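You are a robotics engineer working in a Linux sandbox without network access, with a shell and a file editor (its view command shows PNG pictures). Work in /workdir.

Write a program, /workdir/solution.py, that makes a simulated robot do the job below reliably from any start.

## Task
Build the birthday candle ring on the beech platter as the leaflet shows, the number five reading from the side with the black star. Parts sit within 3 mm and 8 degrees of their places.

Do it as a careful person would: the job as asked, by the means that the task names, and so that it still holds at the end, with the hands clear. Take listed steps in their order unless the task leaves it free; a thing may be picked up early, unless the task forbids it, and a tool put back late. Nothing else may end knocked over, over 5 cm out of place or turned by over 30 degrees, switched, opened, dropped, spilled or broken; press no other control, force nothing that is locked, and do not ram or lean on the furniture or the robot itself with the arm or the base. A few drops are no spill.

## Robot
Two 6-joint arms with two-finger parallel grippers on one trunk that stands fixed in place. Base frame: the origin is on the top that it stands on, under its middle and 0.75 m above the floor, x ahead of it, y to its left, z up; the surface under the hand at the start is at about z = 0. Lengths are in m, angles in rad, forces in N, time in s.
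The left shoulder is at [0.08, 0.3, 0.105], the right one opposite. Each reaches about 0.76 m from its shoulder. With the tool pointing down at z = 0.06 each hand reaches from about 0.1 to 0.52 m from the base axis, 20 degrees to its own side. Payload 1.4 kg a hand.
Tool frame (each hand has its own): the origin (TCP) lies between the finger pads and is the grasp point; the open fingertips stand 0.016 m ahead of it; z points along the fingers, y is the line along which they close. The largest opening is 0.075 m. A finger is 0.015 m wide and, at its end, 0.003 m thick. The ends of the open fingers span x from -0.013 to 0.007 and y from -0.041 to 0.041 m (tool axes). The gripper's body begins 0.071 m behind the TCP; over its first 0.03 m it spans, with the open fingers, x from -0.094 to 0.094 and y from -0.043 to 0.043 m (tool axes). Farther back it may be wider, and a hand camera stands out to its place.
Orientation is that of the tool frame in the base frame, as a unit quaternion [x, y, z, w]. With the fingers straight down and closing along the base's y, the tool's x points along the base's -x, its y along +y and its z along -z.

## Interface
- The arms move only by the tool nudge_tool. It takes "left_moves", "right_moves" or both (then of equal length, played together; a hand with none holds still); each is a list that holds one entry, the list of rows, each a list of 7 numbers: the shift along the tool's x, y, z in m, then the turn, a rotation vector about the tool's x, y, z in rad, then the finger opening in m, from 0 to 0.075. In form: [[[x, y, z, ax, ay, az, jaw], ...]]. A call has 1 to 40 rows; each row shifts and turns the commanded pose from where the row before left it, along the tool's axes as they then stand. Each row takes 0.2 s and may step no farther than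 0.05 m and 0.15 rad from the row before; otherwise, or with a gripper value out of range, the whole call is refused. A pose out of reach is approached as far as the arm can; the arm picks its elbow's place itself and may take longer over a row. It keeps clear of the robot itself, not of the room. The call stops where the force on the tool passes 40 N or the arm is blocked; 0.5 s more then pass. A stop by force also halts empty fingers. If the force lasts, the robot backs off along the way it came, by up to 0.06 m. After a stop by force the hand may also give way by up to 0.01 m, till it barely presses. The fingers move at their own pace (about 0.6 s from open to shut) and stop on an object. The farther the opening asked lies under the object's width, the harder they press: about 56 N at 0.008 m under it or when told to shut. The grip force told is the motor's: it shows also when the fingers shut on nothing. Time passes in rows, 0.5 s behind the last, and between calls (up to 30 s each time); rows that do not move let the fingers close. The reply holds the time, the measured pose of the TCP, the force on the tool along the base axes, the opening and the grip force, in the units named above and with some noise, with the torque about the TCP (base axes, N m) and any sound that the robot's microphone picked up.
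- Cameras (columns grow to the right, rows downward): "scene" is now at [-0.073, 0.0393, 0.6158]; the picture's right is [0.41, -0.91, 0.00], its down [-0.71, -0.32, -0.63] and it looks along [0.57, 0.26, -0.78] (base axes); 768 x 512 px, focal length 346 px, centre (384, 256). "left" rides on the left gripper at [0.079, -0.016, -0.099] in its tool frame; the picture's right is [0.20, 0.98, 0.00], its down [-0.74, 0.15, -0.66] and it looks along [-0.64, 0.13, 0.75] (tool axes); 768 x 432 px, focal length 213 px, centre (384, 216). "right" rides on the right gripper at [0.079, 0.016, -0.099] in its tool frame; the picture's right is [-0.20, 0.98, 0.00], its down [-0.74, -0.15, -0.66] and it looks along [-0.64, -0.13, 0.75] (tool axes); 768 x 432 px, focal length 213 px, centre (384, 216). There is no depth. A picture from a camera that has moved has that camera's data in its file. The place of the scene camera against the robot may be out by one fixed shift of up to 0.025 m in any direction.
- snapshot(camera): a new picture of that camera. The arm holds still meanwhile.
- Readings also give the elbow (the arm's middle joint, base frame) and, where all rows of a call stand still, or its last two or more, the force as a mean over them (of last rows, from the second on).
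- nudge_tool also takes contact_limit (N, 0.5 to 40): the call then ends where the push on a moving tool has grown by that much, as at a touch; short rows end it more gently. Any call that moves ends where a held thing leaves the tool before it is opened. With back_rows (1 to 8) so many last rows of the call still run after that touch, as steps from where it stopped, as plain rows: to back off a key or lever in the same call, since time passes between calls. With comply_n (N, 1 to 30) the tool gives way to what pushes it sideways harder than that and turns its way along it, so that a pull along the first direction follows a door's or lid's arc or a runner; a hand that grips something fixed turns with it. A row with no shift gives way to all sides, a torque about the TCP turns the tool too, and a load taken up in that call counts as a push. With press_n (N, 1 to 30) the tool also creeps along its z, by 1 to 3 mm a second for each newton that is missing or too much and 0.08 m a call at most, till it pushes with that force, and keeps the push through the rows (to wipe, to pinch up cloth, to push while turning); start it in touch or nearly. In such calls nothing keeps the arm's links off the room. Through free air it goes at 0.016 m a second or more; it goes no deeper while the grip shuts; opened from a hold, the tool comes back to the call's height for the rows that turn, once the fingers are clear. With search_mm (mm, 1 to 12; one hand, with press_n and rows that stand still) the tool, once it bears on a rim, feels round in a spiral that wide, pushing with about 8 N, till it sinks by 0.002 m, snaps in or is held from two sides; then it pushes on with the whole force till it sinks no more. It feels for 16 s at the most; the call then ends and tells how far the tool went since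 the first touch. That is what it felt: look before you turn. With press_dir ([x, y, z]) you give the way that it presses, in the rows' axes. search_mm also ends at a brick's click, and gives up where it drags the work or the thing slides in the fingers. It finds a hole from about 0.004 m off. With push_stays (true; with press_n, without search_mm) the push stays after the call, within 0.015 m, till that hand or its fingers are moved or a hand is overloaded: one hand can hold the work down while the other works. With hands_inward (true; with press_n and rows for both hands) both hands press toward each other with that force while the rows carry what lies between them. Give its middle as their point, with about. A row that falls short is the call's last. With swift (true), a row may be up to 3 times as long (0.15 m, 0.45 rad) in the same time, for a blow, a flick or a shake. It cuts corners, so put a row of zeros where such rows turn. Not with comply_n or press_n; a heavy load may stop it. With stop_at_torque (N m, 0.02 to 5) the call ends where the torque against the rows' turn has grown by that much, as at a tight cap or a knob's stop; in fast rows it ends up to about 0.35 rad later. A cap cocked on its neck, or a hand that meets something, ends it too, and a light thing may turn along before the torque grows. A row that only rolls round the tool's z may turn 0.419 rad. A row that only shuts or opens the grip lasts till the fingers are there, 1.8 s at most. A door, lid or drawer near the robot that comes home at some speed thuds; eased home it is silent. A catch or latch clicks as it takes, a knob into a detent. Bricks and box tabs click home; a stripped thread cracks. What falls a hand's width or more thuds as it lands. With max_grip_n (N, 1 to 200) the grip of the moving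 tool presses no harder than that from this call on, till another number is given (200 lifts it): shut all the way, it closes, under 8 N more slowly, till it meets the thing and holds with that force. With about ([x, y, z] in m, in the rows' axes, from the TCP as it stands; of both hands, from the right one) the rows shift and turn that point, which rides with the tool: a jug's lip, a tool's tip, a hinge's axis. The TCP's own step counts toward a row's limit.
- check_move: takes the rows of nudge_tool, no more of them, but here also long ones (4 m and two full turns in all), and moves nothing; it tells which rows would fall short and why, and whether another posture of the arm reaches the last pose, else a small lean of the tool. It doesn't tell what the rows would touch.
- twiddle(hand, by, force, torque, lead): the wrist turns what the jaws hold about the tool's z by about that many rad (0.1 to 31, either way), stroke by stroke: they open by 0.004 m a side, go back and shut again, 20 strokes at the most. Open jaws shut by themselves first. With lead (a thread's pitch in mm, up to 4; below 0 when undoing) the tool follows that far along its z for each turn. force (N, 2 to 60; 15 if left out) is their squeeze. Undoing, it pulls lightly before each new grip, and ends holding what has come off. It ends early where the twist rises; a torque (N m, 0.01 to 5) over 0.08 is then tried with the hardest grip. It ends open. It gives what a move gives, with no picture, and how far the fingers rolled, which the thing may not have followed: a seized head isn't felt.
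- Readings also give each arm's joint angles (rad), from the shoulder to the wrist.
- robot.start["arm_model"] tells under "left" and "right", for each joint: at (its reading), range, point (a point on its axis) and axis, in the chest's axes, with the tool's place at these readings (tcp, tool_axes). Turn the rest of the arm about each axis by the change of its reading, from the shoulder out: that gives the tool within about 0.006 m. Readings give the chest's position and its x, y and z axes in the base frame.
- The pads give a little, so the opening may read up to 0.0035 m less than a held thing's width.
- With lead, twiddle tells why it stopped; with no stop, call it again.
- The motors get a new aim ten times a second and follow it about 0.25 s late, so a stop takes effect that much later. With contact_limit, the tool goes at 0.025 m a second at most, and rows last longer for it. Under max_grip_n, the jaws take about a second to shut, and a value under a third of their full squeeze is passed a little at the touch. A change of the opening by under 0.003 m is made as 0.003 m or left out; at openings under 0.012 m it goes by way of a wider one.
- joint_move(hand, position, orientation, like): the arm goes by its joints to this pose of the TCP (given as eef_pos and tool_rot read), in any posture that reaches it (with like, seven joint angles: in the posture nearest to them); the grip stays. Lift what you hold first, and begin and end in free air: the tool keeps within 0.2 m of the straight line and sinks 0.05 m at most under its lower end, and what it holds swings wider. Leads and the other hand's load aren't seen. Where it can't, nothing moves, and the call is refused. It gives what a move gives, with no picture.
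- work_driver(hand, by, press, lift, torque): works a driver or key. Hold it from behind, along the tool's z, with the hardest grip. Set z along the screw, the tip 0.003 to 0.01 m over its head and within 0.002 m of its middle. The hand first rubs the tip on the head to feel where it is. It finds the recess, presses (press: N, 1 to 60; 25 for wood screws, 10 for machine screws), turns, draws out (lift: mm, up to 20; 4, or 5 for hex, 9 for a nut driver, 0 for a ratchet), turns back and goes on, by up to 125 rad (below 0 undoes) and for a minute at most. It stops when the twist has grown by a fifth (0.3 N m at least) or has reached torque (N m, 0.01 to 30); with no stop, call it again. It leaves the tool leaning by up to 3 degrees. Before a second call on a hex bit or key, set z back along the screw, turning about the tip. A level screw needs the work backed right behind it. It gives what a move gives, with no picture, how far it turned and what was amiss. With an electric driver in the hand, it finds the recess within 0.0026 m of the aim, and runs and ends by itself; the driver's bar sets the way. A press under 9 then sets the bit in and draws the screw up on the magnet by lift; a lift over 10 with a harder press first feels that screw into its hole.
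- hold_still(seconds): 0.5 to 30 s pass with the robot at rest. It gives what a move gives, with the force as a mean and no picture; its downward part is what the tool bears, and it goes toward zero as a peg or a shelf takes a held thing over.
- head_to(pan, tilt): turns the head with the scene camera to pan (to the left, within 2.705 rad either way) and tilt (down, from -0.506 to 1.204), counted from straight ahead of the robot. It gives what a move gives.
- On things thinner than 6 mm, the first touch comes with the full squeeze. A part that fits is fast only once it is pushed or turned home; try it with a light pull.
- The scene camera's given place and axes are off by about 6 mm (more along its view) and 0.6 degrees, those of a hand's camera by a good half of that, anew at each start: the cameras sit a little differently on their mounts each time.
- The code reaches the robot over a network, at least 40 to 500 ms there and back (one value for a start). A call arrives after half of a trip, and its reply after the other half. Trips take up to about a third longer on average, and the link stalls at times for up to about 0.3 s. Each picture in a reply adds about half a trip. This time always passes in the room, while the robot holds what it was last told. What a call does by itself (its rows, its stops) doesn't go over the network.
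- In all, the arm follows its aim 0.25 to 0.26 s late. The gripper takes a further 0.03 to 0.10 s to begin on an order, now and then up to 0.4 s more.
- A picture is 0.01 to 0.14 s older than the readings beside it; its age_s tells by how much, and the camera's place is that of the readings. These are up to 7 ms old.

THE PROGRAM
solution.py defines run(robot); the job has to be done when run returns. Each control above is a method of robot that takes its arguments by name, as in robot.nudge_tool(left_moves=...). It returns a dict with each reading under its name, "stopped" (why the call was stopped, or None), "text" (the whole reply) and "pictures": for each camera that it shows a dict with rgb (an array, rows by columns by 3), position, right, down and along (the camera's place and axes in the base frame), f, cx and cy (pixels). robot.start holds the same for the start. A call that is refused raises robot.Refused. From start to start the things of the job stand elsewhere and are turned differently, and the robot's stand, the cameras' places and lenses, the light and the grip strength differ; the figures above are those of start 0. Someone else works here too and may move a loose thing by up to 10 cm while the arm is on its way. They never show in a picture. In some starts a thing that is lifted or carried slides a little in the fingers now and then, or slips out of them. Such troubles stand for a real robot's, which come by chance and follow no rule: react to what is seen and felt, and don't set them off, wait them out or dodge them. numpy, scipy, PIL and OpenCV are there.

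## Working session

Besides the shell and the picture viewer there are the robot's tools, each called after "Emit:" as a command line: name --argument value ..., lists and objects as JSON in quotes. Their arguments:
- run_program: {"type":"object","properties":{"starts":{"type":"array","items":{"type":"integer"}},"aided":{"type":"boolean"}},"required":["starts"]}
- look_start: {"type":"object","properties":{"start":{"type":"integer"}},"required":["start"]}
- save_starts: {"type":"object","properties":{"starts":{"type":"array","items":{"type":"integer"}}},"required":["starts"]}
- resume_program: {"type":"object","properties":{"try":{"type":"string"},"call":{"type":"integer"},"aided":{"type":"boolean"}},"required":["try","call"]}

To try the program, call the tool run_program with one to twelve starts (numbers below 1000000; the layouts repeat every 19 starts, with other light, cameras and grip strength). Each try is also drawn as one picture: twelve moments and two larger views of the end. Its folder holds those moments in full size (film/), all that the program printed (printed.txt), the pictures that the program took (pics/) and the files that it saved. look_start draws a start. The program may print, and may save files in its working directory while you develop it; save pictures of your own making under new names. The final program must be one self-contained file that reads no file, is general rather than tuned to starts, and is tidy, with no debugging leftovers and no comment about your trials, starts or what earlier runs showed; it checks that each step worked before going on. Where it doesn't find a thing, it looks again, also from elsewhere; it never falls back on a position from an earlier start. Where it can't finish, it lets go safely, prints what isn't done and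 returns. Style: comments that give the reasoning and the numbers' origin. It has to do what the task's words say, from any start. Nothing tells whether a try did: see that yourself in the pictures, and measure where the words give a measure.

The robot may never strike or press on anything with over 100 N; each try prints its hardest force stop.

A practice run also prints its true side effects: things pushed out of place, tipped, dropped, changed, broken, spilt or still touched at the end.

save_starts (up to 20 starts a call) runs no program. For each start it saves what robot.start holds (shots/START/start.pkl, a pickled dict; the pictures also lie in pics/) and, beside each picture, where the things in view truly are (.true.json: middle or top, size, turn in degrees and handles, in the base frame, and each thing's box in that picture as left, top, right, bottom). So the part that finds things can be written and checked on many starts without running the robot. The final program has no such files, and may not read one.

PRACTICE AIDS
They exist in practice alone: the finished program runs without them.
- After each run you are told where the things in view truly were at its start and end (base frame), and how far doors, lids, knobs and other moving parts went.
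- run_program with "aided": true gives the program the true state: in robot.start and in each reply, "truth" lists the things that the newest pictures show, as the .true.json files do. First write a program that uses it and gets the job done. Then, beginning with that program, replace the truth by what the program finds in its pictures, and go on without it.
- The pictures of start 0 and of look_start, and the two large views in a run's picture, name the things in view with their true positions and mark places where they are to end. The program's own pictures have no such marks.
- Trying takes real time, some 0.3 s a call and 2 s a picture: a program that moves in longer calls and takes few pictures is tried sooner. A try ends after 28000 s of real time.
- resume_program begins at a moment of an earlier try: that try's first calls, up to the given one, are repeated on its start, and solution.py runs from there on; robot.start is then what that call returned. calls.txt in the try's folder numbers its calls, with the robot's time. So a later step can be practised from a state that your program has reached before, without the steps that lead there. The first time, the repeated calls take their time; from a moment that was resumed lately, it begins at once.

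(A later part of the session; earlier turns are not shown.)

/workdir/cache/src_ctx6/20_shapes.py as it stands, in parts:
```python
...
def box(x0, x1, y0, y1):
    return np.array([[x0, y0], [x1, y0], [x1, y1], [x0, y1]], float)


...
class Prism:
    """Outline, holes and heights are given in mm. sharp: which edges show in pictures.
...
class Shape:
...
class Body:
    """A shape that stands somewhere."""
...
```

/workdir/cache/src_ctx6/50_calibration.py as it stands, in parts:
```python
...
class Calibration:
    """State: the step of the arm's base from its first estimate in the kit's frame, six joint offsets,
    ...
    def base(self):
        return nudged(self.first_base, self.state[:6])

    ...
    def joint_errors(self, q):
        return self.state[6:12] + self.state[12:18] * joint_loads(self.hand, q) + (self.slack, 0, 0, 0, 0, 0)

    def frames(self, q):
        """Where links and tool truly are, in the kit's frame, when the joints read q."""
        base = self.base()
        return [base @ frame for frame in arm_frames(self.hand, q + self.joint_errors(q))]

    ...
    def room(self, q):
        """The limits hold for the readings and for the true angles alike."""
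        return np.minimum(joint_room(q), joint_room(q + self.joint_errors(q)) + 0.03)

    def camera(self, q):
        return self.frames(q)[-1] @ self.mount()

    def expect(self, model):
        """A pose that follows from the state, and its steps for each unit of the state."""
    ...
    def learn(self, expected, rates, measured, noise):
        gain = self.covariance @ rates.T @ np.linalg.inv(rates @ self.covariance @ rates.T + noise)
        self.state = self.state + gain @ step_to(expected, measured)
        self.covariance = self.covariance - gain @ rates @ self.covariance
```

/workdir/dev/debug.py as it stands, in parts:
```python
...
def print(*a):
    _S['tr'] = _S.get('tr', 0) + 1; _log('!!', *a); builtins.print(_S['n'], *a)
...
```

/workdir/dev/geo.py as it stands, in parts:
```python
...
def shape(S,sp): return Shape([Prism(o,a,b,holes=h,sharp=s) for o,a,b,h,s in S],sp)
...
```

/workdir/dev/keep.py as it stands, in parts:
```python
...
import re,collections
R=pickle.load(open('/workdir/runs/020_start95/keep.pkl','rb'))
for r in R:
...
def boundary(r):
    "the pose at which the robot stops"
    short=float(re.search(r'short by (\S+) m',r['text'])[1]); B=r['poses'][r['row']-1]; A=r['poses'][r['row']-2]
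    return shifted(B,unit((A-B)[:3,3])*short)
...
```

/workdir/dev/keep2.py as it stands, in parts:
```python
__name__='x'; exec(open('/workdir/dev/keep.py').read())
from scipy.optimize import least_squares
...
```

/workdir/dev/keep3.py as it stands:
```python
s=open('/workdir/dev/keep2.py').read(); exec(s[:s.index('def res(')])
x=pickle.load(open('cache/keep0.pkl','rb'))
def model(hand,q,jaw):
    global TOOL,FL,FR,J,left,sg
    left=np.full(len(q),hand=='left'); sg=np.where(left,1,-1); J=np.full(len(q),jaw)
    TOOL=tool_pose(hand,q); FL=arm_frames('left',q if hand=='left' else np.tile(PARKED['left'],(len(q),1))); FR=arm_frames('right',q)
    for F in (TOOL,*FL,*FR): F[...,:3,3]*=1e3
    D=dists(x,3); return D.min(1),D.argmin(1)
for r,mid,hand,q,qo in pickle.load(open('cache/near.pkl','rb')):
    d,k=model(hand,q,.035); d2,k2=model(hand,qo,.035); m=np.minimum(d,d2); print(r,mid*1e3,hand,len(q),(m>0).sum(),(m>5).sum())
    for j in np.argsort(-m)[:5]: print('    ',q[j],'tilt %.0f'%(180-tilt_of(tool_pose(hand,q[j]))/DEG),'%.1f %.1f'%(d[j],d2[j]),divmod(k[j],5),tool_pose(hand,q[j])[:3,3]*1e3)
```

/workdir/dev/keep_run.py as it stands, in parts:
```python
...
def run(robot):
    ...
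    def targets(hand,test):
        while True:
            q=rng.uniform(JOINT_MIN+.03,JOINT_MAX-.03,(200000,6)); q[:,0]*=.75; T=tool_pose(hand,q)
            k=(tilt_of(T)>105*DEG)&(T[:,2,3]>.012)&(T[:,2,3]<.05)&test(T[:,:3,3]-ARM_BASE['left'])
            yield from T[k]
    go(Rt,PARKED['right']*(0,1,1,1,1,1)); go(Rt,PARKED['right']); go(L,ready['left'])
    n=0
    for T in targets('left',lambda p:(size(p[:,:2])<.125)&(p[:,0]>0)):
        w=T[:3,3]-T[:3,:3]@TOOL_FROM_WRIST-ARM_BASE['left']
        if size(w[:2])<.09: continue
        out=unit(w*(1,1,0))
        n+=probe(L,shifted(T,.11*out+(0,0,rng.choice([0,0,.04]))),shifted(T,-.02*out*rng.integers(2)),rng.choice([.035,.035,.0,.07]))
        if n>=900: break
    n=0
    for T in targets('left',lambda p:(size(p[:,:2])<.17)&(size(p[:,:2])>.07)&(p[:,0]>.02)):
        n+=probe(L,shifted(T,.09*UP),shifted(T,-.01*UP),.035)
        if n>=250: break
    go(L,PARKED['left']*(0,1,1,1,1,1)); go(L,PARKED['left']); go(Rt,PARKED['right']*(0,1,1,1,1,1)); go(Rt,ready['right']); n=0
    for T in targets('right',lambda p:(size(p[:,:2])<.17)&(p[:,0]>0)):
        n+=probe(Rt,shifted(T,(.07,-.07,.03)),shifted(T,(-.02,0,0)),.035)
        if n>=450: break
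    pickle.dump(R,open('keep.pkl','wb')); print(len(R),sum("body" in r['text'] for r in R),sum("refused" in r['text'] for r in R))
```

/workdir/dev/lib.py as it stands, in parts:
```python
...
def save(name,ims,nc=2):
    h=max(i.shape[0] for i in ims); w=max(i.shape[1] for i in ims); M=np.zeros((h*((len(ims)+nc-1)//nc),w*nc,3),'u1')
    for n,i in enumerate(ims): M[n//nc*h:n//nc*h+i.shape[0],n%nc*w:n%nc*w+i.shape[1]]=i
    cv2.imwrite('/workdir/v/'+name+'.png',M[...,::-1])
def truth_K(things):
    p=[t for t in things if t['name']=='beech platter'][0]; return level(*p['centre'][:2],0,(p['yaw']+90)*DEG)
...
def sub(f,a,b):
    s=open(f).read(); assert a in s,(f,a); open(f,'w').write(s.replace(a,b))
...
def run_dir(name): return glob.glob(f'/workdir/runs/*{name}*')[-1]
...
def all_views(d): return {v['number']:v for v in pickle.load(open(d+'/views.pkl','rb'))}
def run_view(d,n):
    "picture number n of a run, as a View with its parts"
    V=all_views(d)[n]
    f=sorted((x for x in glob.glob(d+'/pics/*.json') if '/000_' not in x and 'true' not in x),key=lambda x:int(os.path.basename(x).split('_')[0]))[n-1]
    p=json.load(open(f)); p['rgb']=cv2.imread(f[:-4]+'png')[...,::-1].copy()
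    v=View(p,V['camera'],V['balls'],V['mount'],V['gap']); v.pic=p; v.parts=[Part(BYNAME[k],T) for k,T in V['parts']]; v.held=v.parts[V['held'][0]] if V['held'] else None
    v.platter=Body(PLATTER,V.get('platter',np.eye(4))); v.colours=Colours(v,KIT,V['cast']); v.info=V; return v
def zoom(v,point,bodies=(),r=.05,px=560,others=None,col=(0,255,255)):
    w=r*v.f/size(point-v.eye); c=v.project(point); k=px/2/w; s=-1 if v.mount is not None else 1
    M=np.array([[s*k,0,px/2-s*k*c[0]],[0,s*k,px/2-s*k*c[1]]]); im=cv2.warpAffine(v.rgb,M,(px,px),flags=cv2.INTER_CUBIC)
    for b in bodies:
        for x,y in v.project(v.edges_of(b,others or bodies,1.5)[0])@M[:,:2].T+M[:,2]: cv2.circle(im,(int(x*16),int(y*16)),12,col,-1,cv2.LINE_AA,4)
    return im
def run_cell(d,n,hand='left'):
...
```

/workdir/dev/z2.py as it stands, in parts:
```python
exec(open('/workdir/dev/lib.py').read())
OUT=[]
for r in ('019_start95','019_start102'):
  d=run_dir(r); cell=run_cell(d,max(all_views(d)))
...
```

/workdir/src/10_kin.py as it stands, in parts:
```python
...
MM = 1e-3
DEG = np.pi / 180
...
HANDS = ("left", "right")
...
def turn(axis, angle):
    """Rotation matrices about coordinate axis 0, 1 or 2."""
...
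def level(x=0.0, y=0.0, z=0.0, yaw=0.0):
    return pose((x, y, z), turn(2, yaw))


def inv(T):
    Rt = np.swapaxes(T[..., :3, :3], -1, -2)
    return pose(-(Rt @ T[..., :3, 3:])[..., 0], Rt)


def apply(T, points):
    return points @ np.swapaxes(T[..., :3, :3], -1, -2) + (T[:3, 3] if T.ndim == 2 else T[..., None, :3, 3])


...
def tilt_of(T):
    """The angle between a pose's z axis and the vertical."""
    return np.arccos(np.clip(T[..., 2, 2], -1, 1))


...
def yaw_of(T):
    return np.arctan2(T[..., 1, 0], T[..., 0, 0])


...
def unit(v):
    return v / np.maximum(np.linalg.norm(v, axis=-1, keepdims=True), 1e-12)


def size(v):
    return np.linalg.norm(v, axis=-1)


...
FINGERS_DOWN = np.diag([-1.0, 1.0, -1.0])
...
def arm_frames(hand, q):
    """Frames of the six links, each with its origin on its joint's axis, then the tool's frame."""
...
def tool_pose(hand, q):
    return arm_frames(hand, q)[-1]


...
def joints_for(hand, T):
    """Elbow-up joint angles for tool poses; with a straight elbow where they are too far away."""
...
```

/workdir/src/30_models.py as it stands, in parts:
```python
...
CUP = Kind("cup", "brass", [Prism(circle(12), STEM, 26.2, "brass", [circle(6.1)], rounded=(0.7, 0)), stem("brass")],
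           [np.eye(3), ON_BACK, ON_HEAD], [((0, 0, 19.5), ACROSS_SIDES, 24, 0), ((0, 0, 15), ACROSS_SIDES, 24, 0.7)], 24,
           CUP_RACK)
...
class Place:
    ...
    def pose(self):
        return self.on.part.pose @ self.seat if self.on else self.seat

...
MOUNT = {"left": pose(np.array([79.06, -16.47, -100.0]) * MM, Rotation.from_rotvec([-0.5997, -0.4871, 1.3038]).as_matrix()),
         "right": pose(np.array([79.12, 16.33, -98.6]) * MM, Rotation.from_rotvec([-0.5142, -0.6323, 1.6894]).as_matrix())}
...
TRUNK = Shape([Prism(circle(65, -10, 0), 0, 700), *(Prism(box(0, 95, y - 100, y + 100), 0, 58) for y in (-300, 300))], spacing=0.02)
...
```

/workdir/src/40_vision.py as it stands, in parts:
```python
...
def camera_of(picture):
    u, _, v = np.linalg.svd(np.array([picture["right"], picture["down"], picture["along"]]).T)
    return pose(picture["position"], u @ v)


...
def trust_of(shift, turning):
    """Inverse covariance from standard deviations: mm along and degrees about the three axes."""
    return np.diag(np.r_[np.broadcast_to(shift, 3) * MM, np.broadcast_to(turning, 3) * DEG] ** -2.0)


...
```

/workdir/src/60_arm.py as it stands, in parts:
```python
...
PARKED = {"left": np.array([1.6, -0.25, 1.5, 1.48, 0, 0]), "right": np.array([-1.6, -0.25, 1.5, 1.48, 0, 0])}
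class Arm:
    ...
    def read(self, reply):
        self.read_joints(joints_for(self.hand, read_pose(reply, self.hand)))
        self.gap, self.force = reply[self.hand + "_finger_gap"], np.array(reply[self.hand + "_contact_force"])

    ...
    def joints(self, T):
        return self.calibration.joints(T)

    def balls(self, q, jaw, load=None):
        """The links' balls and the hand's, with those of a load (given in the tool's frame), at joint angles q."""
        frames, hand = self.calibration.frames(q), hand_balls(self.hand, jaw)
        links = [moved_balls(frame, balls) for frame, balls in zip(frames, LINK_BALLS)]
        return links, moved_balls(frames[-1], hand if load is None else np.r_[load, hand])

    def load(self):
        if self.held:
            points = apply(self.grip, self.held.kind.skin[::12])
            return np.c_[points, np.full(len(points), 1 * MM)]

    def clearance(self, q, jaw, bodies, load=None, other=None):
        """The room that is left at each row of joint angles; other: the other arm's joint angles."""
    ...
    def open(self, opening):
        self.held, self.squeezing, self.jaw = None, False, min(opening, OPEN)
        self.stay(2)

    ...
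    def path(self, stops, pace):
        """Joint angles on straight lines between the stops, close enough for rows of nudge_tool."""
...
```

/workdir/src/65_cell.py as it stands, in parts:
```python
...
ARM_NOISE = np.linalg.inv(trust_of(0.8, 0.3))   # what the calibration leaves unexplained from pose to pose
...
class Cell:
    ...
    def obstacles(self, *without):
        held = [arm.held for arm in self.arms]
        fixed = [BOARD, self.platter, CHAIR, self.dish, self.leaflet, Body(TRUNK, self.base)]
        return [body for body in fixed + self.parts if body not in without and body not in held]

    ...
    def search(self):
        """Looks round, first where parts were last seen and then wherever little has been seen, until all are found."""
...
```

```bash
cd /workdir; cat >> dev/lib.py <<'E'
def recalibrate(cell,d):
    "replays the calibration of both arms from a run's pictures"
    files=sorted((x for x in glob.glob(d+'/pics/*.json') if '/000_' not in x and 'true' not in x),key=lambda x:int(os.path.basename(x).split('_')[0]))
    for n,V in sorted(all_views(d).items()):
        hand=files[n-1][:-5].split('_')[-1]
        if hand not in HANDS or not V['located']: continue
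        arm=cell.arms[hand=='right']; c=arm.calibration; q=joints_for(hand,camera_of(json.load(open(files[n-1])))@inv(MOUNT[hand]))
        e,r=c.expect(c.mount); c.learn(e,r,V['mount'],np.linalg.inv(trust_of(.5,.1)))
        e,r=c.expect(lambda:c.camera(q)); c.learn(e,r,V['camera'],2*ARM_NOISE)
E
python3 dev/keep3.py; python3 - <<'E'
exec(open('/workdir/dev/lib.py').read())
for r in ('019_start95','019_start102','019_start98','019_start101','018_start96','018_start100'):
    d=run_dir(r); cell=run_cell(d,max(all_views(d))); recalibrate(cell,d)
    for a in cell.arms: s=a.calibration.state; print(r,a.hand,a.calibration.base()[:3,3]*1e3,s[3:6]/DEG,s[6:12]/DEG,s[12:18]/DEG)
R=pickle.load(open('/workdir/runs/020_start95/keep.pkl','rb'))
import collections,re
C=collections.Counter(re.sub(r'[\d.]+','#',r['text'])[:400] for r in R)
for k,n in C.most_common(6): print(n,k,'\n')
print(R[5]['text'])
E
```

```text
019_start95 [-174.81  123.16   13.17] left 603 43 32
     [ 0.1   0.09  2.35  1.21 -0.11  0.19] tilt 30 17.6 23.2 (np.int64(0), np.int64(0)) [156.3  283.02  32.4 ]
     [ 0.1   0.09  2.36  1.2  -0.11  0.2 ] tilt 30 16.5 22.3 (np.int64(0), np.int64(0)) [154.53 282.42  31.15]
     [ 0.26  0.05  2.39  1.2  -0.16  0.29] tilt 30 25.2 14.9 (np.int64(9), np.int64(1)) [155.42 285.04  32.36]
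     [ 0.1   0.08  2.38  1.19 -0.11  0.2 ] tilt 30 14.7 20.5 (np.int64(0), np.int64(0)) [151.46 281.37  29.52]
     [ 0.26  0.05  2.4   1.19 -0.16  0.29] tilt 30 23.8 14.2 (np.int64(9), np.int64(1)) [153.87 283.99  31.11]
019_start95 [-174.81  123.16   13.17] right 25 0 0
     [1.33 0.79 1.21 0.41 0.39 0.42] tilt 47 1.4 -2.8 (np.int64(7), np.int64(1)) [151.41 277.78  41.75]
     [1.37 0.67 1.53 0.01 0.21 0.17] tilt 54 -0.9 -5.9 (np.int64(9), np.int64(3)) [149.23 276.47  40.92]
     [1.38 0.74 1.32 0.28 0.18 0.18] tilt 47 -7.4 -10.3 (np.int64(7), np.int64(1)) [149.07 277.64  41.97]
     [ 1.43  0.66  1.55 -0.02 -0.05 -0.04] tilt 54 -8.3 -11.3 (np.int64(7), np.int64(1)) [146.36 276.74  40.99]
     [1.36 0.91 0.93 0.69 0.32 0.45] tilt 39 -9.9 -12.1 (np.int64(7), np.int64(1)) [150.76 278.73  42.55]
019_start95 [-174.94  190.19   13.19] left 693 45 23
     [ 0.67  0.14  2.29  1.22 -0.06  0.11] tilt 30 15.8 17.1 (np.int64(0), np.int64(0)) [152.85 353.9   32.52]
     [ 0.67  0.14  2.3   1.22 -0.06  0.11] tilt 30 14.4 15.8 (np.int64(0), np.int64(0)) [151.54 352.57  31.26]
     [ 0.66  0.13  2.32  1.21 -0.06  0.11] tilt 30 12.1 13.6 (np.int64(0), np.int64(0)) [149.27 350.27  29.63]
     [ 0.73 -0.34  2.5   1.1  -0.04  0.33] tilt 7 11.6 11.5 (np.int64(1), np.int64(3)) [149.87 351.91  34.84]
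     [ 0.72 -0.34  2.5   1.09 -0.04  0.33] tilt 7 11.0 10.9 (np.int64(1), np.int64(3)) [149.26 350.82  32.97]
019_start95 [-174.94  190.19   13.19] right 3 0 0
     [1.41 0.93 1.06 0.21 0.13 0.1 ] tilt 55 -24.2 -29.7 (np.int64(9), np.int64(1)) [147.12 343.12  43.19]
     [ 1.46  0.93  1.06  0.21 -0.12 -0.09] tilt 55 -37.0 -44.9 (np.int64(9), np.int64(1)) [144.32 343.48  43.2 ]
     [ 1.52  0.99  0.94  0.32 -0.36 -0.29] tilt 54 -39.2 -47.9 (np.int64(9), np.int64(1)) [141.68 344.21  43.  ]
019_start102 [-188.77  178.14   12.02] left 188 19 10
     [-0.63  0.03  2.39  1.18 -0.04  0.68] tilt 26 17.3 17.2 (np.int64(3), np.int64(3)) [119.2  214.37  25.31]
     [-0.42  0.05  2.42  1.14 -0.21  0.37] tilt 30 18.4 15.5 (np.int64(1), np.int64(3)) [120.78 217.76  24.74]
     [-0.65  0.02  2.4   1.18 -0.04  0.69] tilt 26 12.8 12.7 (np.int64(3), np.int64(3)) [114.67 214.35  25.29]
     [-0.43  0.04  2.44  1.14 -0.21  0.38] tilt 30 13.9 11.3 (np.int64(1), np.int64(3)) [116.27 217.74  24.71]
     [-0.71 -0.09  2.43  1.16  0.02  0.75] tilt 21 11.0 13.6 (np.int64(9), np.int64(1)) [117.79 213.86  26.  ]
019_start102 [-188.77  178.14   12.02] right 62 30 21
     [ 1.25  1.02  0.81  1.18  0.46 -1.22] tilt 27 16.7 16.6 (np.int64(3), np.int64(3)) [118.63 219.03  32.41]
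     [ 1.28  0.93  0.93  1.08  0.33 -1.27] tilt 22 14.7 14.7 (np.int64(3), np.int64(3)) [117.05 219.28  33.17]
     [ 1.29  0.93  0.94  1.08  0.32 -1.28] tilt 22 13.2 13.1 (np.int64(3), np.int64(3)) [115.57 219.74  31.56]
     [1.31 0.94 0.87 1.25 0.7  1.9 ] tilt 40 12.5 14.2 (np.int64(6), np.int64(3)) [119.53 219.34  31.71]
     [ 1.32  0.86  1.02  1.01  0.19 -1.33] tilt 18 12.5 12.6 (np.int64(3), np.int64(3)) [115.35 219.51  33.73]
019_start102 [-178.97  331.16   13.16] left 614 5 0
     [ 0.28  0.19  2.34  1.23  0.22 -0.29] tilt 37 3.0 9.0 (np.int64(0), np.int64(0)) [132.83 371.37  31.37]
     [ 0.15  0.    2.46  1.15  0.24 -0.44] tilt 30 2.9 2.7 (np.int64(0), np.int64(0)) [131.54 369.48  27.76]
     [ 0.15 -0.01  2.45  1.17  0.24 -0.44] tilt 30 4.0 2.4 (np.int64(0), np.int64(0)) [131.55 369.48  32.29]
     [ 0.16 -0.    2.47  1.14  0.24 -0.44] tilt 30 2.5 1.1 (np.int64(0), np.int64(0)) [129.78 370.12  26.51]
     [ 0.16 -0.02  2.46  1.16  0.24 -0.44] tilt 30 3.6 0.9 (np.int64(0), np.int64(0)) [129.79 370.12  31.05]
019_start102 [-178.97  331.16   13.16] right 1 0 0
     [ 1.53  1.08  0.77  0.36 -0.24 -0.19] tilt 55 -36.7 -43.0 (np.int64(0), np.int64(3)) [119.61 367.44  43.82]
019_start95 left [-294.49 -154.67   -2.69] [-0.5  -0.82 -0.46] [ 0.15  0.16 -0.53  4.97  1.08 -3.64] [0.   0.05 0.14 0.39 0.95 0.  ]
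019_start95 right [-327.  -154.8    0. ] [0. 0. 0.] [0. 0. 0. 0. 0. 0.] [0.   0.05 0.13 0.5  0.6  0.  ]
019_start102 left [-289.13  -46.43   -3.26] [ 0.03 -0.81 -0.15] [ 0.07  0.24 -0.53  2.9   0.94 -1.87] [0.   0.04 0.1  0.48 1.03 0.  ]
019_start102 right [-307.88  -42.67    1.99] [ 0.04 -1.05  0.37] [ 0.27  0.49 -0.24 -2.35 -1.23  1.18] [0.   0.06 0.11 0.34 0.55 0.  ]
019_start98 left [-300.1  -339.83   -2.23] [ 0.06 -0.83  0.41] [ 0.13  0.1  -0.27 -0.68 -2.28  2.66] [0.   0.05 0.04 0.57 1.06 0.  ]
019_start98 right [-290.4 -343.8    0. ] [0. 0. 0.] [0. 0. 0. 0. 0. 0.] [0.   0.05 0.13 0.5  0.6  0.  ]
019_start101 left [-314.16 -365.12   -0.2 ] [ 0.02 -0.2  -0.29] [-0.06 -0.44 -0.2  -1.36 -0.13  0.52] [0.   0.04 0.05 0.61 1.01 0.  ]
019_start101 right [-320.  -358.5    0. ] [0. 0. 0.] [0. 0. 0. 0. 0. 0.] [0.   0.05 0.13 0.5  0.6  0.  ]
018_start96 left [-305.06 -446.87   -1.29] [-0.13 -0.71 -0.7 ] [-0.26  0.09 -0.55 -0.75  1.96 -0.03] [0.   0.04 0.05 0.51 0.98 0.  ]
018_start96 right [-311.9 -444.8    0. ] [0. 0. 0.] [0. 0. 0. 0. 0. 0.] [0.   0.05 0.13 0.5  0.6  0.  ]
018_start100 left [-289.27 -445.04   -2.97] [-0.03 -0.39  0.04] [ 0.31 -0.43  0.01  2.7  -0.32 -0.26] [0.   0.05 0.05 0.5  1.   0.  ]
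018_start100 right [-313.4 -433.7    0. ] [0. 0. 0.] [0. 0. 0. 0. 0. 0.] [0.   0.05 0.13 0.5  0.6  0.  ]
202 every row is in reach 

113 left hand would fall short: row #, #, #, #, #, #, #, #, #, #, #, #, #, #, #, #, #, #, #, #, #, #, #, #, #, #, #, #, #, #, #, #, #, #, # (row #: the arm would meet the robot's body; short by # m and # rad; no clear posture reaches the last pose from here) 

38 left hand would fall short: row #, #, #, #, #, #, #, #, #, #, #, #, #, #, #, #, #, #, #, #, #, #, #, #, #, #, #, #, #, #, #, #, #, #, #, # (row #: the arm would meet the robot's body; short by # m and # rad; no clear posture reaches the last pose from here) 

35 right hand would fall short: row #, #, #, #, #, #, #, #, #, #, #, #, #, #, #, #, #, #, #, #, #, #, #, #, #, #, #, #, #, #, #, #, #, #, # (row #: the arm would meet the robot's body; short by # m and # rad; no clear posture reaches the last pose from here) 

31 left hand would fall short: row #, #, #, #, #, #, #, #, #, #, #, #, #, #, #, # (row #: the arm would meet the robot's body; short by # m and # rad; no clear posture reaches the last pose from here) 

31 left hand would fall short: row #, #, #, #, #, #, #, #, #, #, #, #, #, #, #, #, #, #, #, #, #, #, # (row #: the arm would meet the robot's body; short by # m and # rad; no clear posture reaches the last pose from here) 

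left hand would fall short: row 24, 25, 26, 27, 28, 29, 30, 31, 32, 33, 34, 35, 36, 37, 38, 39, 40 (row 24: the arm would meet the robot's body; short by 0.005 m and 0.0 rad; no clear posture reaches the last pose from here)
```

```bash
cd /workdir; cat > dev/keep4.py <<'E'
__name__='x'; exec(open('/workdir/dev/keep.py').read())
from scipy.optimize import least_squares
d=run_dir('019_start95'); cell=run_cell(d,max(all_views(d))); recalibrate(cell,d); cal=cell.arms[0].calibration
K=truth_K(json.load(open('shots/0/pics/000_scene.true.json')))
rows=[]
for r in R:
    if r['row']<=7 or r['hand']!='left': continue
    rows.append((joints_for('left',boundary(r)),r['jaw'],1) if r['why'] else (r['q'][-1],r['jaw'],0))
Q0=np.array([x[0] for x in rows]); J=np.array([x[1] for x in rows]); Bd=np.array([x[2] for x in rows])==1
hyp=sys.argv[1]
Q={'read':Q0,'true':joints_for('left',K@cal.frames(Q0)[-1]),'off':Q0+cal.joint_errors(Q0)}[hyp]
FL=arm_frames('left',Q); TOOL=FL[-1]
for F in FL: F[...,:3,3]*=1e3
def seg(P,A,B):
    d=(B-A)[:,None]; t=np.clip(((P-A[:,None])*d).sum(-1)/(d*d).sum(-1),0,1); return size(P-A[:,None]-t[...,None]*d)
def pt(F,p): return F[:,:3,:3]@p+F[:,:3,3]
def dists(x,NH):
    b=x[:24]; h=x[24:].reshape(-1,4); P=[];Rr=[]
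    for k,(a,y,z,r) in enumerate(h):
        if k==0: P.append(np.c_[0*J+a,0*J-y,0*J+z]); Rr.append(r)   # camera
        else:
            for s in (1,-1): P.append(np.c_[0*J+a,s*(y+(J*500 if k<=NH else 0*J)),0*J+z]); Rr.append(r)
    P=np.stack(P,1); P=P@np.swapaxes(TOOL[:,:3,:3],1,2)+TOOL[:,None,:3,3]; Rr=np.array(Rr)
    up=seg(P,pt(FL[1],np.array([b[0],0,b[1]])),pt(FL[1],np.array([b[2],0,250])))-b[3]
    sh=seg(P,pt(FL[1],np.array([b[4],b[5],b[6]])),pt(FL[1],np.array([b[4],b[7],b[6]])))-b[8]
    col=seg(P,pt(FL[0],np.array([b[9],0,-100])),pt(FL[0],np.array([b[9],0,b[10]])))-b[11]
    o=np.maximum(np.stack([P[...,0]-b[12],np.abs(P[...,1]-300)-b[13],P[...,2]-b[14]],-1),-1e3); box=size(np.maximum(o,0))+np.minimum(o.max(-1),0)
    pole=size(P[...,:2]-(b[15],0))-b[16]
    D=np.stack([up,sh,col,box,pole],-1)-Rr[None,:,None]
    return D.reshape(len(D),-1)
def res(x,NH,soft,x0):
    D=dists(x,NH); m=D.min(1); d=m-soft*np.log(np.exp(-(D-m[:,None])/soft).sum(1))
    return np.r_[np.where(Bd,d,np.minimum(d,0)),(x-x0)*.05]
hand=[(85,16,-108,35),(0,2,10,12),(-15,6,-15,15),(-30,10,-40,20),(-77,20,-75,32),(-10,20,-75,32),(-44,0,-120,45),(-44,0,-180,45)]
x0=np.r_[0,30,0,38, 0,20,0,-20,44, 0,-50,38, 96,100,25, -10,55, 45,45,40,0,0,0,0, np.ravel(hand)].astype(float); best=None
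for t in range(2):
    x=x0+np.random.default_rng(t).normal(0,5,len(x0))*(t>0)
    for soft in (4,1.5,.4): s=least_squares(res,x,args=(3,soft,x0),loss='soft_l1',f_scale=2,max_nfev=25); x=s.x
    e=res(x,3,.01,x0)[:len(Q)]; print(hyp,t,'%.0f'%s.cost,np.percentile(np.abs(e[Bd]),[50,75,90,97]),flush=True)
    if best is None or s.cost<best[0]: best=s.cost,x
x=best[1]; print(x[:4],x[4:9],x[9:12],x[12:15],x[15:20]); print(x[24:].reshape(-1,4))
D=dists(x,3); k=D[Bd].argmin(1); C=np.bincount(k,minlength=D.shape[1]); print(C.reshape(-1,5).T)
E
export OMP_NUM_THREADS=1; (python3 dev/keep4.py read > cache/k_read.txt &  python3 dev/keep4.py true > cache/k_true.txt; wait); python3 dev/keep4.py off > cache/k_off.txt; cat cache/k_read.txt cache/k_true.txt cache/k_off.txt; python3 - <<'E'
import pickle
s=pickle.load(open('/workdir/shots/0/start.pkl','rb'))
for k in s:
    if k not in('pictures','text','arm_model'): print(k,s[k])
print(s['arm_model']['left'])
E
```

```text
stopped None
time_s 0.0
left_eef_pos [0.3998, 0.2974, 0.1096]
left_tool_rot [-0.002, 1.0, -0.002, 0.004]
left_contact_force [-0.6, -0.4, 0.5]
left_torque [0.01, 0.02, 0.01]
left_finger_gap 0.075
left_gripper_force 0.0
left_joint angles [0.005, 0.428, 0.0, 1.363, 1.342, 1.567, 0.01]
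left_elbow [0.19, 0.299, 0.3451]
right_eef_pos [0.3987, -0.2976, 0.131]
right_tool_rot [0.003, 1.0, 0.003, 0.002]
right_contact_force [-1.0, 0.2, 0.4]
right_torque [0.02, -0.02, 0.02]
right_finger_gap 0.075
right_gripper_force 0.0
right_joint angles [0.003, 0.435, 0.0, 1.271, 1.435, 1.566, 0.009]
right_elbow [0.1909, -0.2989, 0.3451]
chest position [0.0001, -0.0001, 0.105]
chest axes [[1.0, 0.0, 0.0], [0.0, 1.0, 0.0], [0.0, 0.0, 1.0]]
head pan, tilt [0.424, 0.89]
{'at': [0.00436, 0.42795, 0.0, 1.36328, 1.34181, 1.56661, 0.0096], 'range': [[-2.58309, 3.01942], [-1.53589, 2.05949], [0.0, 0.0], [0.03491, 3.05433], [-1.53589, 1.53589], [0.03491, 3.10669], [-2.05949, 2.05949]], 'point': [[0.06, 0.3, -0.0409], [0.08, 0.2999, 0.0], [0.08, 0.2999, 0.0], [0.1895, 0.2994, 0.2402], [0.4417, 0.2983, 0.2452], [0.4819, 0.2982, 0.1716], [0.4427, 0.2982, 0.1359]], 'axis': [[0.0, 0.0, -1.0], [0.0044, 1.0, 0.0], [0.0, 0.0, 0.0], [0.0044, 1.0, 0.0], [0.0044, 1.0, 0.0], [1.0, -0.0044, 0.0086], [-0.0085, 0.0043, 1.0]], 'slides': [False, False, False, False, False, False, False], 'tcp': [0.3998, 0.2974, 0.0046], 'tool_axes': [[-1.0, -0.0052, -0.0085], [-0.0052, 1.0, -0.0043], [0.0085, -0.0043, -1.0]]}Traceback (most recent call last):
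  File "/workdir/dev/keep4.py", line 4, in <module>
    K=truth_K(json.load(open('shots/0/pics/000_scene.true.json')))
  File "<string>", line 16, in truth_K
TypeError: string indices must be integers, not 'str'
Traceback (most recent call last):
  File "/workdir/dev/keep4.py", line 4, in <module>
    K=truth_K(json.load(open('shots/0/pics/000_scene.true.json')))
  File "<string>", line 16, in truth_K
TypeError: string indices must be integers, not 'str'
Traceback (most recent call last):
  File "/workdir/dev/keep4.py", line 4, in <module>
    K=truth_K(json.load(open('shots/0/pics/000_scene.true.json')))
  File "<string>", line 16, in truth_K
TypeError: string indices must be integers, not 'str'
```

```bash
cd /workdir; sed -i "s/000_scene.true.json')))/000_scene.true.json'))['things'])/" dev/keep4.py; export OMP_NUM_THREADS=1; (python3 dev/keep4.py read > cache/k_read.txt &  python3 dev/keep4.py true > cache/k_true.txt; wait); python3 dev/keep4.py off > cache/k_off.txt; cat cache/k_read.txt cache/k_true.txt cache/k_off.txt
```

```text
read 0 4022 [ 2.14  4.68  8.66 15.11]
read 1 4101 [ 2.28  4.56  8.59 15.43]
[ 15.28  29.48 -33.05  35.18] [ 2.14 -3.7   1.7  -3.78 45.73] [ -9.13 -50.23  27.82] [ 90.46 106.15  58.56] [-22.32  41.07  45.    45.    40.  ]
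[[  78.07   18.62 -114.34   19.78]
 [  -1.45   23.23    8.9    10.07]
 [ -34.18   12.19  -17.34   12.45]
 [ -31.36    4.45  -34.3    14.82]
 [ -72.71   41.17  -69.89   28.4 ]
 [ -10.46   43.62  -60.09   24.86]
 [ -41.5    -0.   -116.69   32.92]
 [ -46.79   -0.   -183.33   37.6 ]]
[[188   0   0   0   0   0   0  12   6   5   2   0   0   0   0]
 [ 72   2   6   1   1   0   0  19  20 113  76   2   1   0   1]
 [  0   0   0   0   0   0   0   0   0   0   0   0   0   0   0]
 [ 22  86  79  10   5   0   0  17  11  23  22   1   0   0   1]
 [  0   0   0   0   0   0   0   0   1   0   0   0   0   0   0]]
true 0 2746 [2.02 3.54 5.52 9.13]
true 1 1034 [1.03 1.73 2.52 4.26]
[134.79 -32.68 251.71  -9.83] [134.51  -9.27  27.23  10.27  -9.15] [ -0. -50.  38.] [120.92  83.01  86.52] [-3.85 72.81 45.   45.   40.  ]
[[ -22.89    0.41 -168.21   16.71]
 [  -8.44   -9.      4.99   -8.7 ]
 [ -10.46   24.02  -84.66    9.91]
 [ -30.95   -1.61  -56.51   15.22]
 [ -43.6     9.87 -133.6    13.39]
 [ -30.94   11.79 -161.87   14.93]
 [ -39.27    5.55 -173.09   13.88]
 [ -50.38   -5.5  -175.11   13.81]]
[[100   0   0   0   0   4   5  19  34  22  62 125 168 115  64]
 [ 10   0   0   0   0   0   0   3   5   9  13   7  10   7   4]
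 [  0   0   0   0   0   0   0   0   0   0   0   0   0   0   0]
 [  0   1   0   9   5   2   0   1   0   0   0   0   0   0   0]
 [  0   0   0   0   0   0   0   0   0   0   0   0   0   1   0]]
off 0 6637 [ 3.83  7.53 12.27 18.12]
off 1 3624 [ 2.16  4.09  7.97 12.36]
[34.3  31.27 14.75 59.35] [16.06 -1.81 16.72 -1.81 68.58] [ -6.75 -49.96  28.75] [126.85 138.4   98.44] [32.93 50.79 43.89 42.03 39.03]
[[  59.55   23.01 -121.22  -13.43]
 [ -10.49   19.3    27.13  -40.18]
 [  -5.05   17.89  -22.16  -29.46]
 [ -32.63  -34.63  -22.95  -17.2 ]
 [ -66.48   34.02  -85.44   -6.73]
 [ -10.84   39.65  -82.97  -14.34]
 [ -23.16   -2.01 -128.14   -8.  ]
 [ -63.34   -0.09 -207.5     9.31]]
[[224   0   0   0   0   0   0  25  21  58  36   0   0   0   0]
 [ 37   0   0   4   6   4   5   2  12  52  27   1   2   0   0]
 [  0   0   0   0   0   0   0   0   0   0   0   0   0   0   0]
 [ 24  58  52  30  15  25  25  15  17   9  13   0   1   0   0]
 [  0   0   0   0   0   0   0   0   1   0   0   0   0   3   1]]
```

```bash
cd /workdir; cat > dev/keep5.py <<'E'
s=open('/workdir/dev/keep3.py').read(); exec(s[:s.index('for r,mid')])
def family(T,cants,zs,spots):
    rows=[];info=[]
    for z in zs:
      for px,pz in spots:
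        for cant in cants:
          for ang in np.arange(-180,180,7.5):
            rows.append(pose((0,0,z*MM),turn(0,cant*DEG)@turn(1,ang*DEG)@FINGERS_DOWN)@pose((-px*MM,0,-pz*MM))); info.append((z,px,pz,cant,ang))
    H=np.array(rows); spins=pose(rotation=turn(2,np.arange(48)*7.5*DEG))
    tools=((T@spins)@H[:,None]).reshape(-1,4,4); info=np.repeat(np.array(info),48,0); k=np.pi-tilt_of(tools)<80*DEG
    return tools[k],info[k]
for r in ('019_start95','019_start102'):
  d=run_dir(r); cell=run_cell(d,max(all_views(d))); recalibrate(cell,d)
  if r.endswith('95'): cell.arms[1].calibration=Calibration('right',level(-.313,-.155))
  for a in cell.arms: a.q=PARKED[a.hand]
  for p in cell.parts:
    if p.kind is CUP and not p.place:
      print(r,p.middle*1e3,'tilt %.0f'%(tilt_of(p.pose)/DEG))
      for arm in cell.arms:
       for cants in ((0,),(-20,-10,10,20)):
        if tilt_of(p.pose)>1 and len(cants)>1: continue
        tools,info=family(p.pose,cants,(19.5,22),((0,11.5),(1,13.5),(4,13.5)))
        q=arm.joints(tools); k=arm.calibration.room(q)>.02; q,tools,info=q[k],tools[k],info[k]
        if not len(q): continue
        m,w=model(arm.hand,q,.033); k=m>-5; q,tools,info,m,w=q[k],tools[k],info[k],m[k],w[k]
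        if not len(q): print('  ',arm.hand,cants,'none'); continue
        links,hand=arm.balls(q,.033); moving=np.concatenate([links[2],links[3],hand],1)
        env=cell.clearance(moving,[b for b in cell.obstacles(p) if b.shape is not TRUNK]); k=env>-.001; q,tools,info,m,w,env=q[k],tools[k],info[k],m[k],w[k],env[k]
        print('  ',arm.hand,cants,len(q),(m>0).sum(),(m>5).sum())
        for j in np.argsort(-m)[:4]: print('      ',q[j],'tilt %.0f'%(180-tilt_of(tools[j])/DEG),'m %.1f env %.1f'%(m[j],env[j]*1e3),[int(v) for v in divmod(w[j],5)],info[j],tool_pose(arm.hand,q[j])[:3,3]*1e3)
E
OMP_NUM_THREADS=1 python3 dev/keep5.py
```

```text
019_start95 [-174.81  123.16   13.17] tilt 0
   left (0,) 85 50 26
       [ 0.22 -0.04  2.48  1.14 -0.13  0.28] tilt 30 m 13.3 env 2.9 [0, 0] [22.   4.  13.5  0.  30. ] [140.08 282.71  23.72]
       [ 0.22 -0.04  2.49  1.13 -0.13  0.28] tilt 30 m 12.8 env 0.6 [0, 0] [19.5  4.  13.5  0.  30. ] [140.02 282.73  21.21]
       [ 0.21 -0.05  2.49  1.14 -0.13  0.29] tilt 30 m 11.6 env 3.0 [9, 1] [19.5  1.  13.5  0.  30. ] [137.73 281.5   22.74]
       [ 0.21 -0.06  2.49  1.15 -0.13  0.29] tilt 30 m 10.6 env 5.1 [9, 1] [22.   1.  13.5  0.  30. ] [137.79 281.48  25.24]
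   left (-20, -10, 10, 20) 172 85 29
       [ 0.    0.01  2.44  1.16 -0.03  0.44] tilt 31 m 15.6 env 0.2 [9, 1] [22.   4.  13.5 10.  30. ] [140.   276.36  22.38]
       [-0.    0.01  2.45  1.16 -0.03  0.44] tilt 31 m 13.5 env -0.9 [9, 1] [19.5  1.  13.5 10.  30. ] [137.59 275.18  21.39]
       [-0.14 -0.12  2.48  1.13  0.01  0.44] tilt 25 m 12.9 env -1.0 [9, 1] [19.5  4.  13.5 10.  22.5] [139.82 272.07  22.84]
       [-0.    0.    2.45  1.17 -0.03  0.44] tilt 31 m 12.7 env 1.6 [9, 1] [22.   1.  13.5 10.  30. ] [137.64 275.15  23.89]
   right (0,) 11 3 0
       [1.33 0.81 1.16 0.48 0.46 0.52] tilt 45 m 1.4 env -0.2 [1, 3] [ 22.    1.   13.5   0.  -45. ] [142.98 275.64  44.03]
       [1.34 0.81 1.15 0.48 0.46 0.52] tilt 45 m 0.4 env -0.1 [1, 3] [ 19.5   4.   13.5   0.  -45. ] [142.06 277.55  43.71]
       [1.34 0.81 1.15 0.49 0.46 0.52] tilt 45 m 0.4 env 1.7 [1, 3] [ 22.    4.   13.5   0.  -45. ] [142.05 277.5   46.22]
       [1.35 0.76 1.25 0.38 0.37 0.39] tilt 45 m -1.2 env 3.3 [7, 1] [ 22.    1.   13.5   0.  -45. ] [141.9  275.44  44.19]
   right (-20, -10, 10, 20) 124 22 1
       [ 1.38  1.03  0.66  1.05 -0.04 -1.34] tilt 21 m 5.3 env 4.6 [9, 1] [19.5  1.  13.5 20.  -7.5] [138.51 277.81  43.19]
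       [ 1.37  1.04  0.64  1.06 -0.04 -1.34] tilt 21 m 4.8 env 3.5 [0, 0] [19.5  4.  13.5 20.  -7.5] [141.51 277.79  43.56]
       [ 1.38  1.04  0.64  1.06 -0.04 -1.34] tilt 21 m 4.7 env 6.7 [0, 0] [22.   1.  13.5 20.  -7.5] [138.5  277.74  45.68]
       [ 1.38  1.04  0.64  1.06 -0.05 -1.34] tilt 21 m 4.5 env 5.7 [9, 1] [22.   0.  11.5 20.  -7.5] [137.74 278.47  43.71]
019_start95 [-174.94  190.19   13.19] tilt 0
   left (0,) 15 0 0
       [ 0.77  0.05  2.38  1.15 -0.02  0.1 ] tilt 30 m -1.9 env 2.7 [1, 3] [22.   4.  13.5  0.  30. ] [134.43 361.59  23.79]
       [ 0.77  0.05  2.39  1.14 -0.02  0.1 ] tilt 30 m -2.0 env 0.2 [1, 3] [19.5  4.  13.5  0.  30. ] [134.38 361.61  21.29]
       [ 0.78 -0.81  2.63  1.1   0.03  0.34] tilt 8 m -3.3 env 6.1 [1, 3] [22.   1.  13.5  0.  -7.5] [131.98 359.12  40.8 ]
       [ 0.85 -0.62  2.58  1.08 -0.    0.28] tilt 0 m -3.5 env 6.7 [1, 3] [22.   4.  13.5  0.   0. ] [133.1  364.03  37.91]
   left (-20, -10, 10, 20) 224 86 21
       [ 0.37 -0.02  2.42  1.18 -0.04 -0.62] tilt 30 m 11.6 env -0.5 [10, 1] [ 22.    4.   13.5 -20.   22.5] [136.75 348.94  25.33]
       [ 0.38 -0.03  2.43  1.19 -0.04 -0.63] tilt 30 m 9.0 env 0.6 [10, 1] [ 22.    1.   13.5 -20.   22.5] [134.14 350.16  26.44]
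       [ 0.53 -0.13  2.44  1.17 -0.11 -0.65] tilt 25 m 9.0 env 1.1 [0, 0] [ 22.    4.   13.5 -20.   15. ] [136.29 354.12  28.19]
       [ 0.46 -0.02  2.42  1.18 -0.06 -0.59] tilt 30 m 8.9 env 1.5 [0, 0] [ 22.    1.   13.5 -20.   22.5] [133.89 352.35  26.51]
   right (0,) 0 0 0
   right (-20, -10, 10, 20) 0 0 0
019_start102 [-188.77  178.14   12.02] tilt 90
   left (0,) 47 21 0
       [-0.35 -0.2   2.57  1.06 -0.28  0.32] tilt 24 m 4.6 env 2.0 [9, 1] [ 19.5   4.   13.5   0.  112.5] [109.55 219.23  20.51]
       [-0.56 -0.1   2.5   1.1  -0.13  0.6 ] tilt 24 m 4.2 env 2.1 [9, 1] [ 19.5   4.   13.5   0.  112.5] [107.91 215.09  19.59]
       [-0.65 -0.03  2.46  1.13 -0.07  0.72] tilt 27 m 3.6 env -0.7 [3, 3] [ 19.5   4.   13.5   0.  112.5] [106.89 213.52  18.66]
       [-0.46 -0.16  2.54  1.08 -0.2   0.46] tilt 22 m 3.5 env 4.4 [9, 1] [ 19.5   4.   13.5   0.  112.5] [108.82 217.01  20.23]
   right (0,) 145 114 83
       [ 1.23  1.05  0.78  1.23  0.49 -1.24] tilt 27 m 18.3 env -0.7 [4, 3] [ 19.5   4.   13.5   0.  112.5] [120.11 214.07  32.47]
       [ 1.26  0.95  0.91  1.13  0.36 -1.29] tilt 21 m 16.6 env 0.7 [4, 3] [ 19.5   4.   13.5   0.  105. ] [118.44 213.38  32.42]
       [ 1.23  1.04  0.79  1.22  0.49 -1.24] tilt 27 m 15.9 env -0.7 [4, 3] [ 22.    4.   13.5   0.  112.5] [117.63 214.07  32.47]
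       [ 1.23  1.04  0.79  1.22  0.49 -1.24] tilt 27 m 15.8 env 0.4 [4, 3] [ 19.5   1.   13.5   0.  112.5] [117.37 213.76  33.57]
019_start102 [-178.97  331.16   13.16] tilt 0
   left (0,) 50 7 0
       [ 0.2  -0.07  2.5   1.13  0.25 -0.45] tilt 30 m 0.6 env 7.0 [0, 0] [22.   1.  13.5  0.  30. ] [122.77 373.74  27.82]
       [ 0.21 -0.07  2.51  1.13  0.25 -0.45] tilt 30 m 0.6 env 6.6 [0, 0] [22.   0.  11.5  0.  30. ] [120.99 374.42  26.61]
       [ 0.34 -0.18  2.51  1.12  0.19 -0.48] tilt 23 m 0.6 env 10.2 [0, 0] [22.   1.  13.5  0.  22.5] [123.2  376.43  29.69]
       [ 0.34 -0.18  2.52  1.11  0.19 -0.48] tilt 23 m 0.5 env 9.9 [0, 0] [22.   0.  11.5  0.  22.5] [121.52 376.83  28.25]
   left (-20, -10, 10, 20) 154 95 61
       [ 0.42  0.2   2.35  1.22  0.16 -0.46] tilt 39 m 16.1 env -0.3 [0, 0] [ 22.    1.   13.5 -10.   37.5] [123.42 378.05  26.02]
       [ 0.47  0.07  2.39  1.19  0.12 -0.52] tilt 32 m 15.8 env 7.7 [0, 0] [ 22.    1.   13.5 -10.   30. ] [123.38 379.29  27.72]
       [ 0.46  0.08  2.38  1.18  0.12 -0.52] tilt 32 m 15.6 env 6.2 [0, 0] [ 22.    4.   13.5 -10.   30. ] [125.94 378.76  26.22]
       [ 0.47  0.07  2.39  1.17  0.12 -0.52] tilt 32 m 15.3 env 5.9 [0, 0] [ 19.5   1.   13.5 -10.   30. ] [123.33 379.29  25.22]
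   right (0,) 0 0 0
   right (-20, -10, 10, 20) 0 0 0
```

```bash
cd /workdir; cat dev/build.sh; python3 - <<'E'
s=open('dev/keep_run.py').read()
s=s.replace('if n>=900: break','if n>=120: break')
s=s[:s.index("    n=0\n    for T in targets('left',lambda p:(size(p[:,:2])<.17)")]+"    pickle.dump(R,open('keep.pkl','wb')); print(len(R))\n"
open('dev/keep_run2.py','w').write(s)
E
cat src/[1-8]*.py dev/keep_run2.py > solution.py
```

```text
cd /workdir; if [ "$1" = clean ]; then cat src/*.py > solution.py; else cat src/*.py dev/debug.py > solution.py; fi; python3 -c "import ast;ast.parse(open('solution.py').read())"; python3 -m pyflakes solution.py 2>/dev/null; wc -l solution.py
```

Emit:
run_program --starts '[101]'

```text
start 101: the program ran to its end; ended at 14 s after 123 calls; force stops 0; side effects: none; picture: runs/021_start101/film.png
truly, at the start (base frame, m): beech platter middle [0.32, 0.355, 0.026], turned -92.0 degrees; red ring quarter middle [0.325, 0.12, 0.02], turned -92.0 degrees; yellow ring quarter middle [0.42, 0.587, 0.02], turned -92.0 degrees; green ring quarter middle [0.341, 0.59, 0.02], turned -92.0 degrees; blue ring quarter middle [0.448, 0.083, 0.02], turned 1.0 degrees; candle cup middle [0.195, 0.723, 0.012], turned -2.0 degrees; birthday candle middle [0.25, 0.218, 0.047], turned -92.0 degrees; candle cup middle [0.099, 0.5, 0.013], turned 31.0 degrees; birthday candle middle [0.249, 0.174, 0.047], turned -92.0 degrees; candle cup middle [0.173, 0.62, 0.024], turned -115.0 degrees; birthday candle middle [0.247, 0.13, 0.047], turned -92.0 degrees; candle cup middle [0.188, 0.502, 0.024], turned 73.0 degrees; birthday candle middle [0.246, 0.086, 0.047], turned -92.0 degrees; candle cup middle [0.214, 0.461,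 0.024], turned -92.0 degrees; birthday candle middle [0.244, 0.042, 0.047], turned -92.0 degrees; heart figure middle [0.183, 0.19, 0.034], turned -92.0 degrees
truly, at the end (base frame, m): beech platter middle [0.32, 0.355, 0.026], turned -92.0 degrees; red ring quarter middle [0.325, 0.12, 0.02], turned -92.0 degrees; yellow ring quarter middle [0.42, 0.587, 0.02], turned -92.0 degrees; green ring quarter middle [0.341, 0.59, 0.02], turned -92.0 degrees; blue ring quarter middle [0.448, 0.083, 0.02], turned 1.0 degrees; candle cup middle [0.195, 0.723, 0.012], turned -2.0 degrees; birthday candle middle [0.25, 0.218, 0.047], turned -92.0 degrees; candle cup middle [0.099, 0.5, 0.013], turned 31.0 degrees; birthday candle middle [0.249, 0.174, 0.047], turned -92.0 degrees; candle cup middle [0.173, 0.62, 0.024], turned -115.0 degrees; birthday candle middle [0.247, 0.13, 0.047], turned -92.0 degrees; candle cup middle [0.188, 0.502, 0.024], turned 73.0 degrees; birthday candle middle [0.246, 0.086, 0.047], turned -92.0 degrees; birthday candle middle [0.244, 0.042, 0.047], turned -92.0 degrees; heart figure middle [0.183, 0.19, 0.034], turned -92.0 degrees; tree figure middle [0.387, 0.17, 0.038], turned 112.0 degrees
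120
```

```bash
cd /workdir; sh dev/build.sh; python3 - <<'E'
__name__='x'; exec(open('/workdir/dev/keep.py').read())
R2=pickle.load(open('runs/021_start101/keep.pkl','rb')); D=[]
for a,b in zip(R,R2):
    m=re.search(r'\(row (\d+): ([^;]*);',b['text']); b['row']=int(m[1]) if m else 99
    assert np.abs(a['poses'][-1]-b['poses'][-1]).max()<1e-6
    if 7<a['row']<99 and 7<b['row']<99: D.append(((boundary(b)-boundary(a))[:3,3]@unit((a['poses'][-1]-a['poses'][-2])[:3,3]))*1e3)
    elif a['row']!=b['row']: print(a['row'],b['row'],end=' | ')
print(np.round(D))
E
```

```text
2319 solution.py
7 6 | 7 8 | [ 2. -1.  3.  0. -1. -1.  0. -2. -1. -1.  0.  0.  2.  1. -3. -1. -1.  1. -1. -3.  2.  1. -3.  1. -2. -2. -1. -2. -6. -2.  0. -2. -2. -1.  0.  1. -1. -4.  0. -3. -2. -1.
 -2. -1. -1. -2.  1.  2.  0. -3. -1. -2. -1. -1. -3.  2. -1. -1. -2. -3.  0. -2. -0.  0.  0. -2.  0. -3.  0. -2.  2. -1. -3. -2.  2.  3. -5. -2.  1. -2. -2.  1. -3.  3.
 -1. -2. -2. -1.  0. -2.  0. -1. -2.  2. -2.  0. -2.  0. -3.]
```

```bash
cd /workdir; python3 - <<'E'
exec(open('/workdir/dev/lib.py').read())
ims=[]
for r,lay in (('019_start95',0),('019_start102',7)):
    d=run_dir(r); cell=run_cell(d,max(all_views(d))); recalibrate(cell,d)
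    K=truth_K(json.load(open(f'shots/{lay}/pics/000_scene.true.json'))['things'])
    n=[k for k,V in all_views(d).items() if V['mount'] is None][0]; v=run_view(d,n)
    for a in cell.arms:
        q0=joints_for(a.hand,pose((.3998,.2974*(1 if a.hand=='left' else -1),.12),FINGERS_DOWN)); c=a.calibration
        print(r,a.hand,'true',inv(K)[:3,3]*1e3,'apparent',c.base()[:3,3]*1e3,'zeroed',(c.frames(q0)[-1][:3,3]-c.base()[:3,:3]@tool_pose(a.hand,q0)[:3,3])*1e3, yaw_of(inv(K))/DEG,yaw_of(c.base())/DEG)
    S=Shape([Prism(box(23,97,200,400),0,3),Prism(box(23,97,263,337),0,60)],spacing=.003)
    im=zoom(v,apply(inv(K),np.array([.08,.3,.03])),[Body(S,inv(K))],r=.16,px=700); ims.append(im)
save('z',ims,2)
E
```

```text
019_start95 left true [-315.66 -149.51   -0.  ] apparent [-294.49 -154.67   -2.69] zeroed [-315.33 -147.23   -1.95] -1.0 -1.427704672829622
019_start95 right true [-315.66 -149.51   -0.  ] apparent [-327.  -154.8    0. ] zeroed [-329.52 -154.77   -4.79] -1.0 -0.9696510424292569
019_start102 left true [-300.  -45.   -0.] apparent [-289.13  -46.43   -3.26] zeroed [-300.89  -41.74   -4.12] -0.0 -0.4035286223884235
019_start102 right true [-300.  -45.   -0.] apparent [-307.88  -42.67    1.99] zeroed [-298.85  -45.4    -6.17] -0.0 0.11531058432251504
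```

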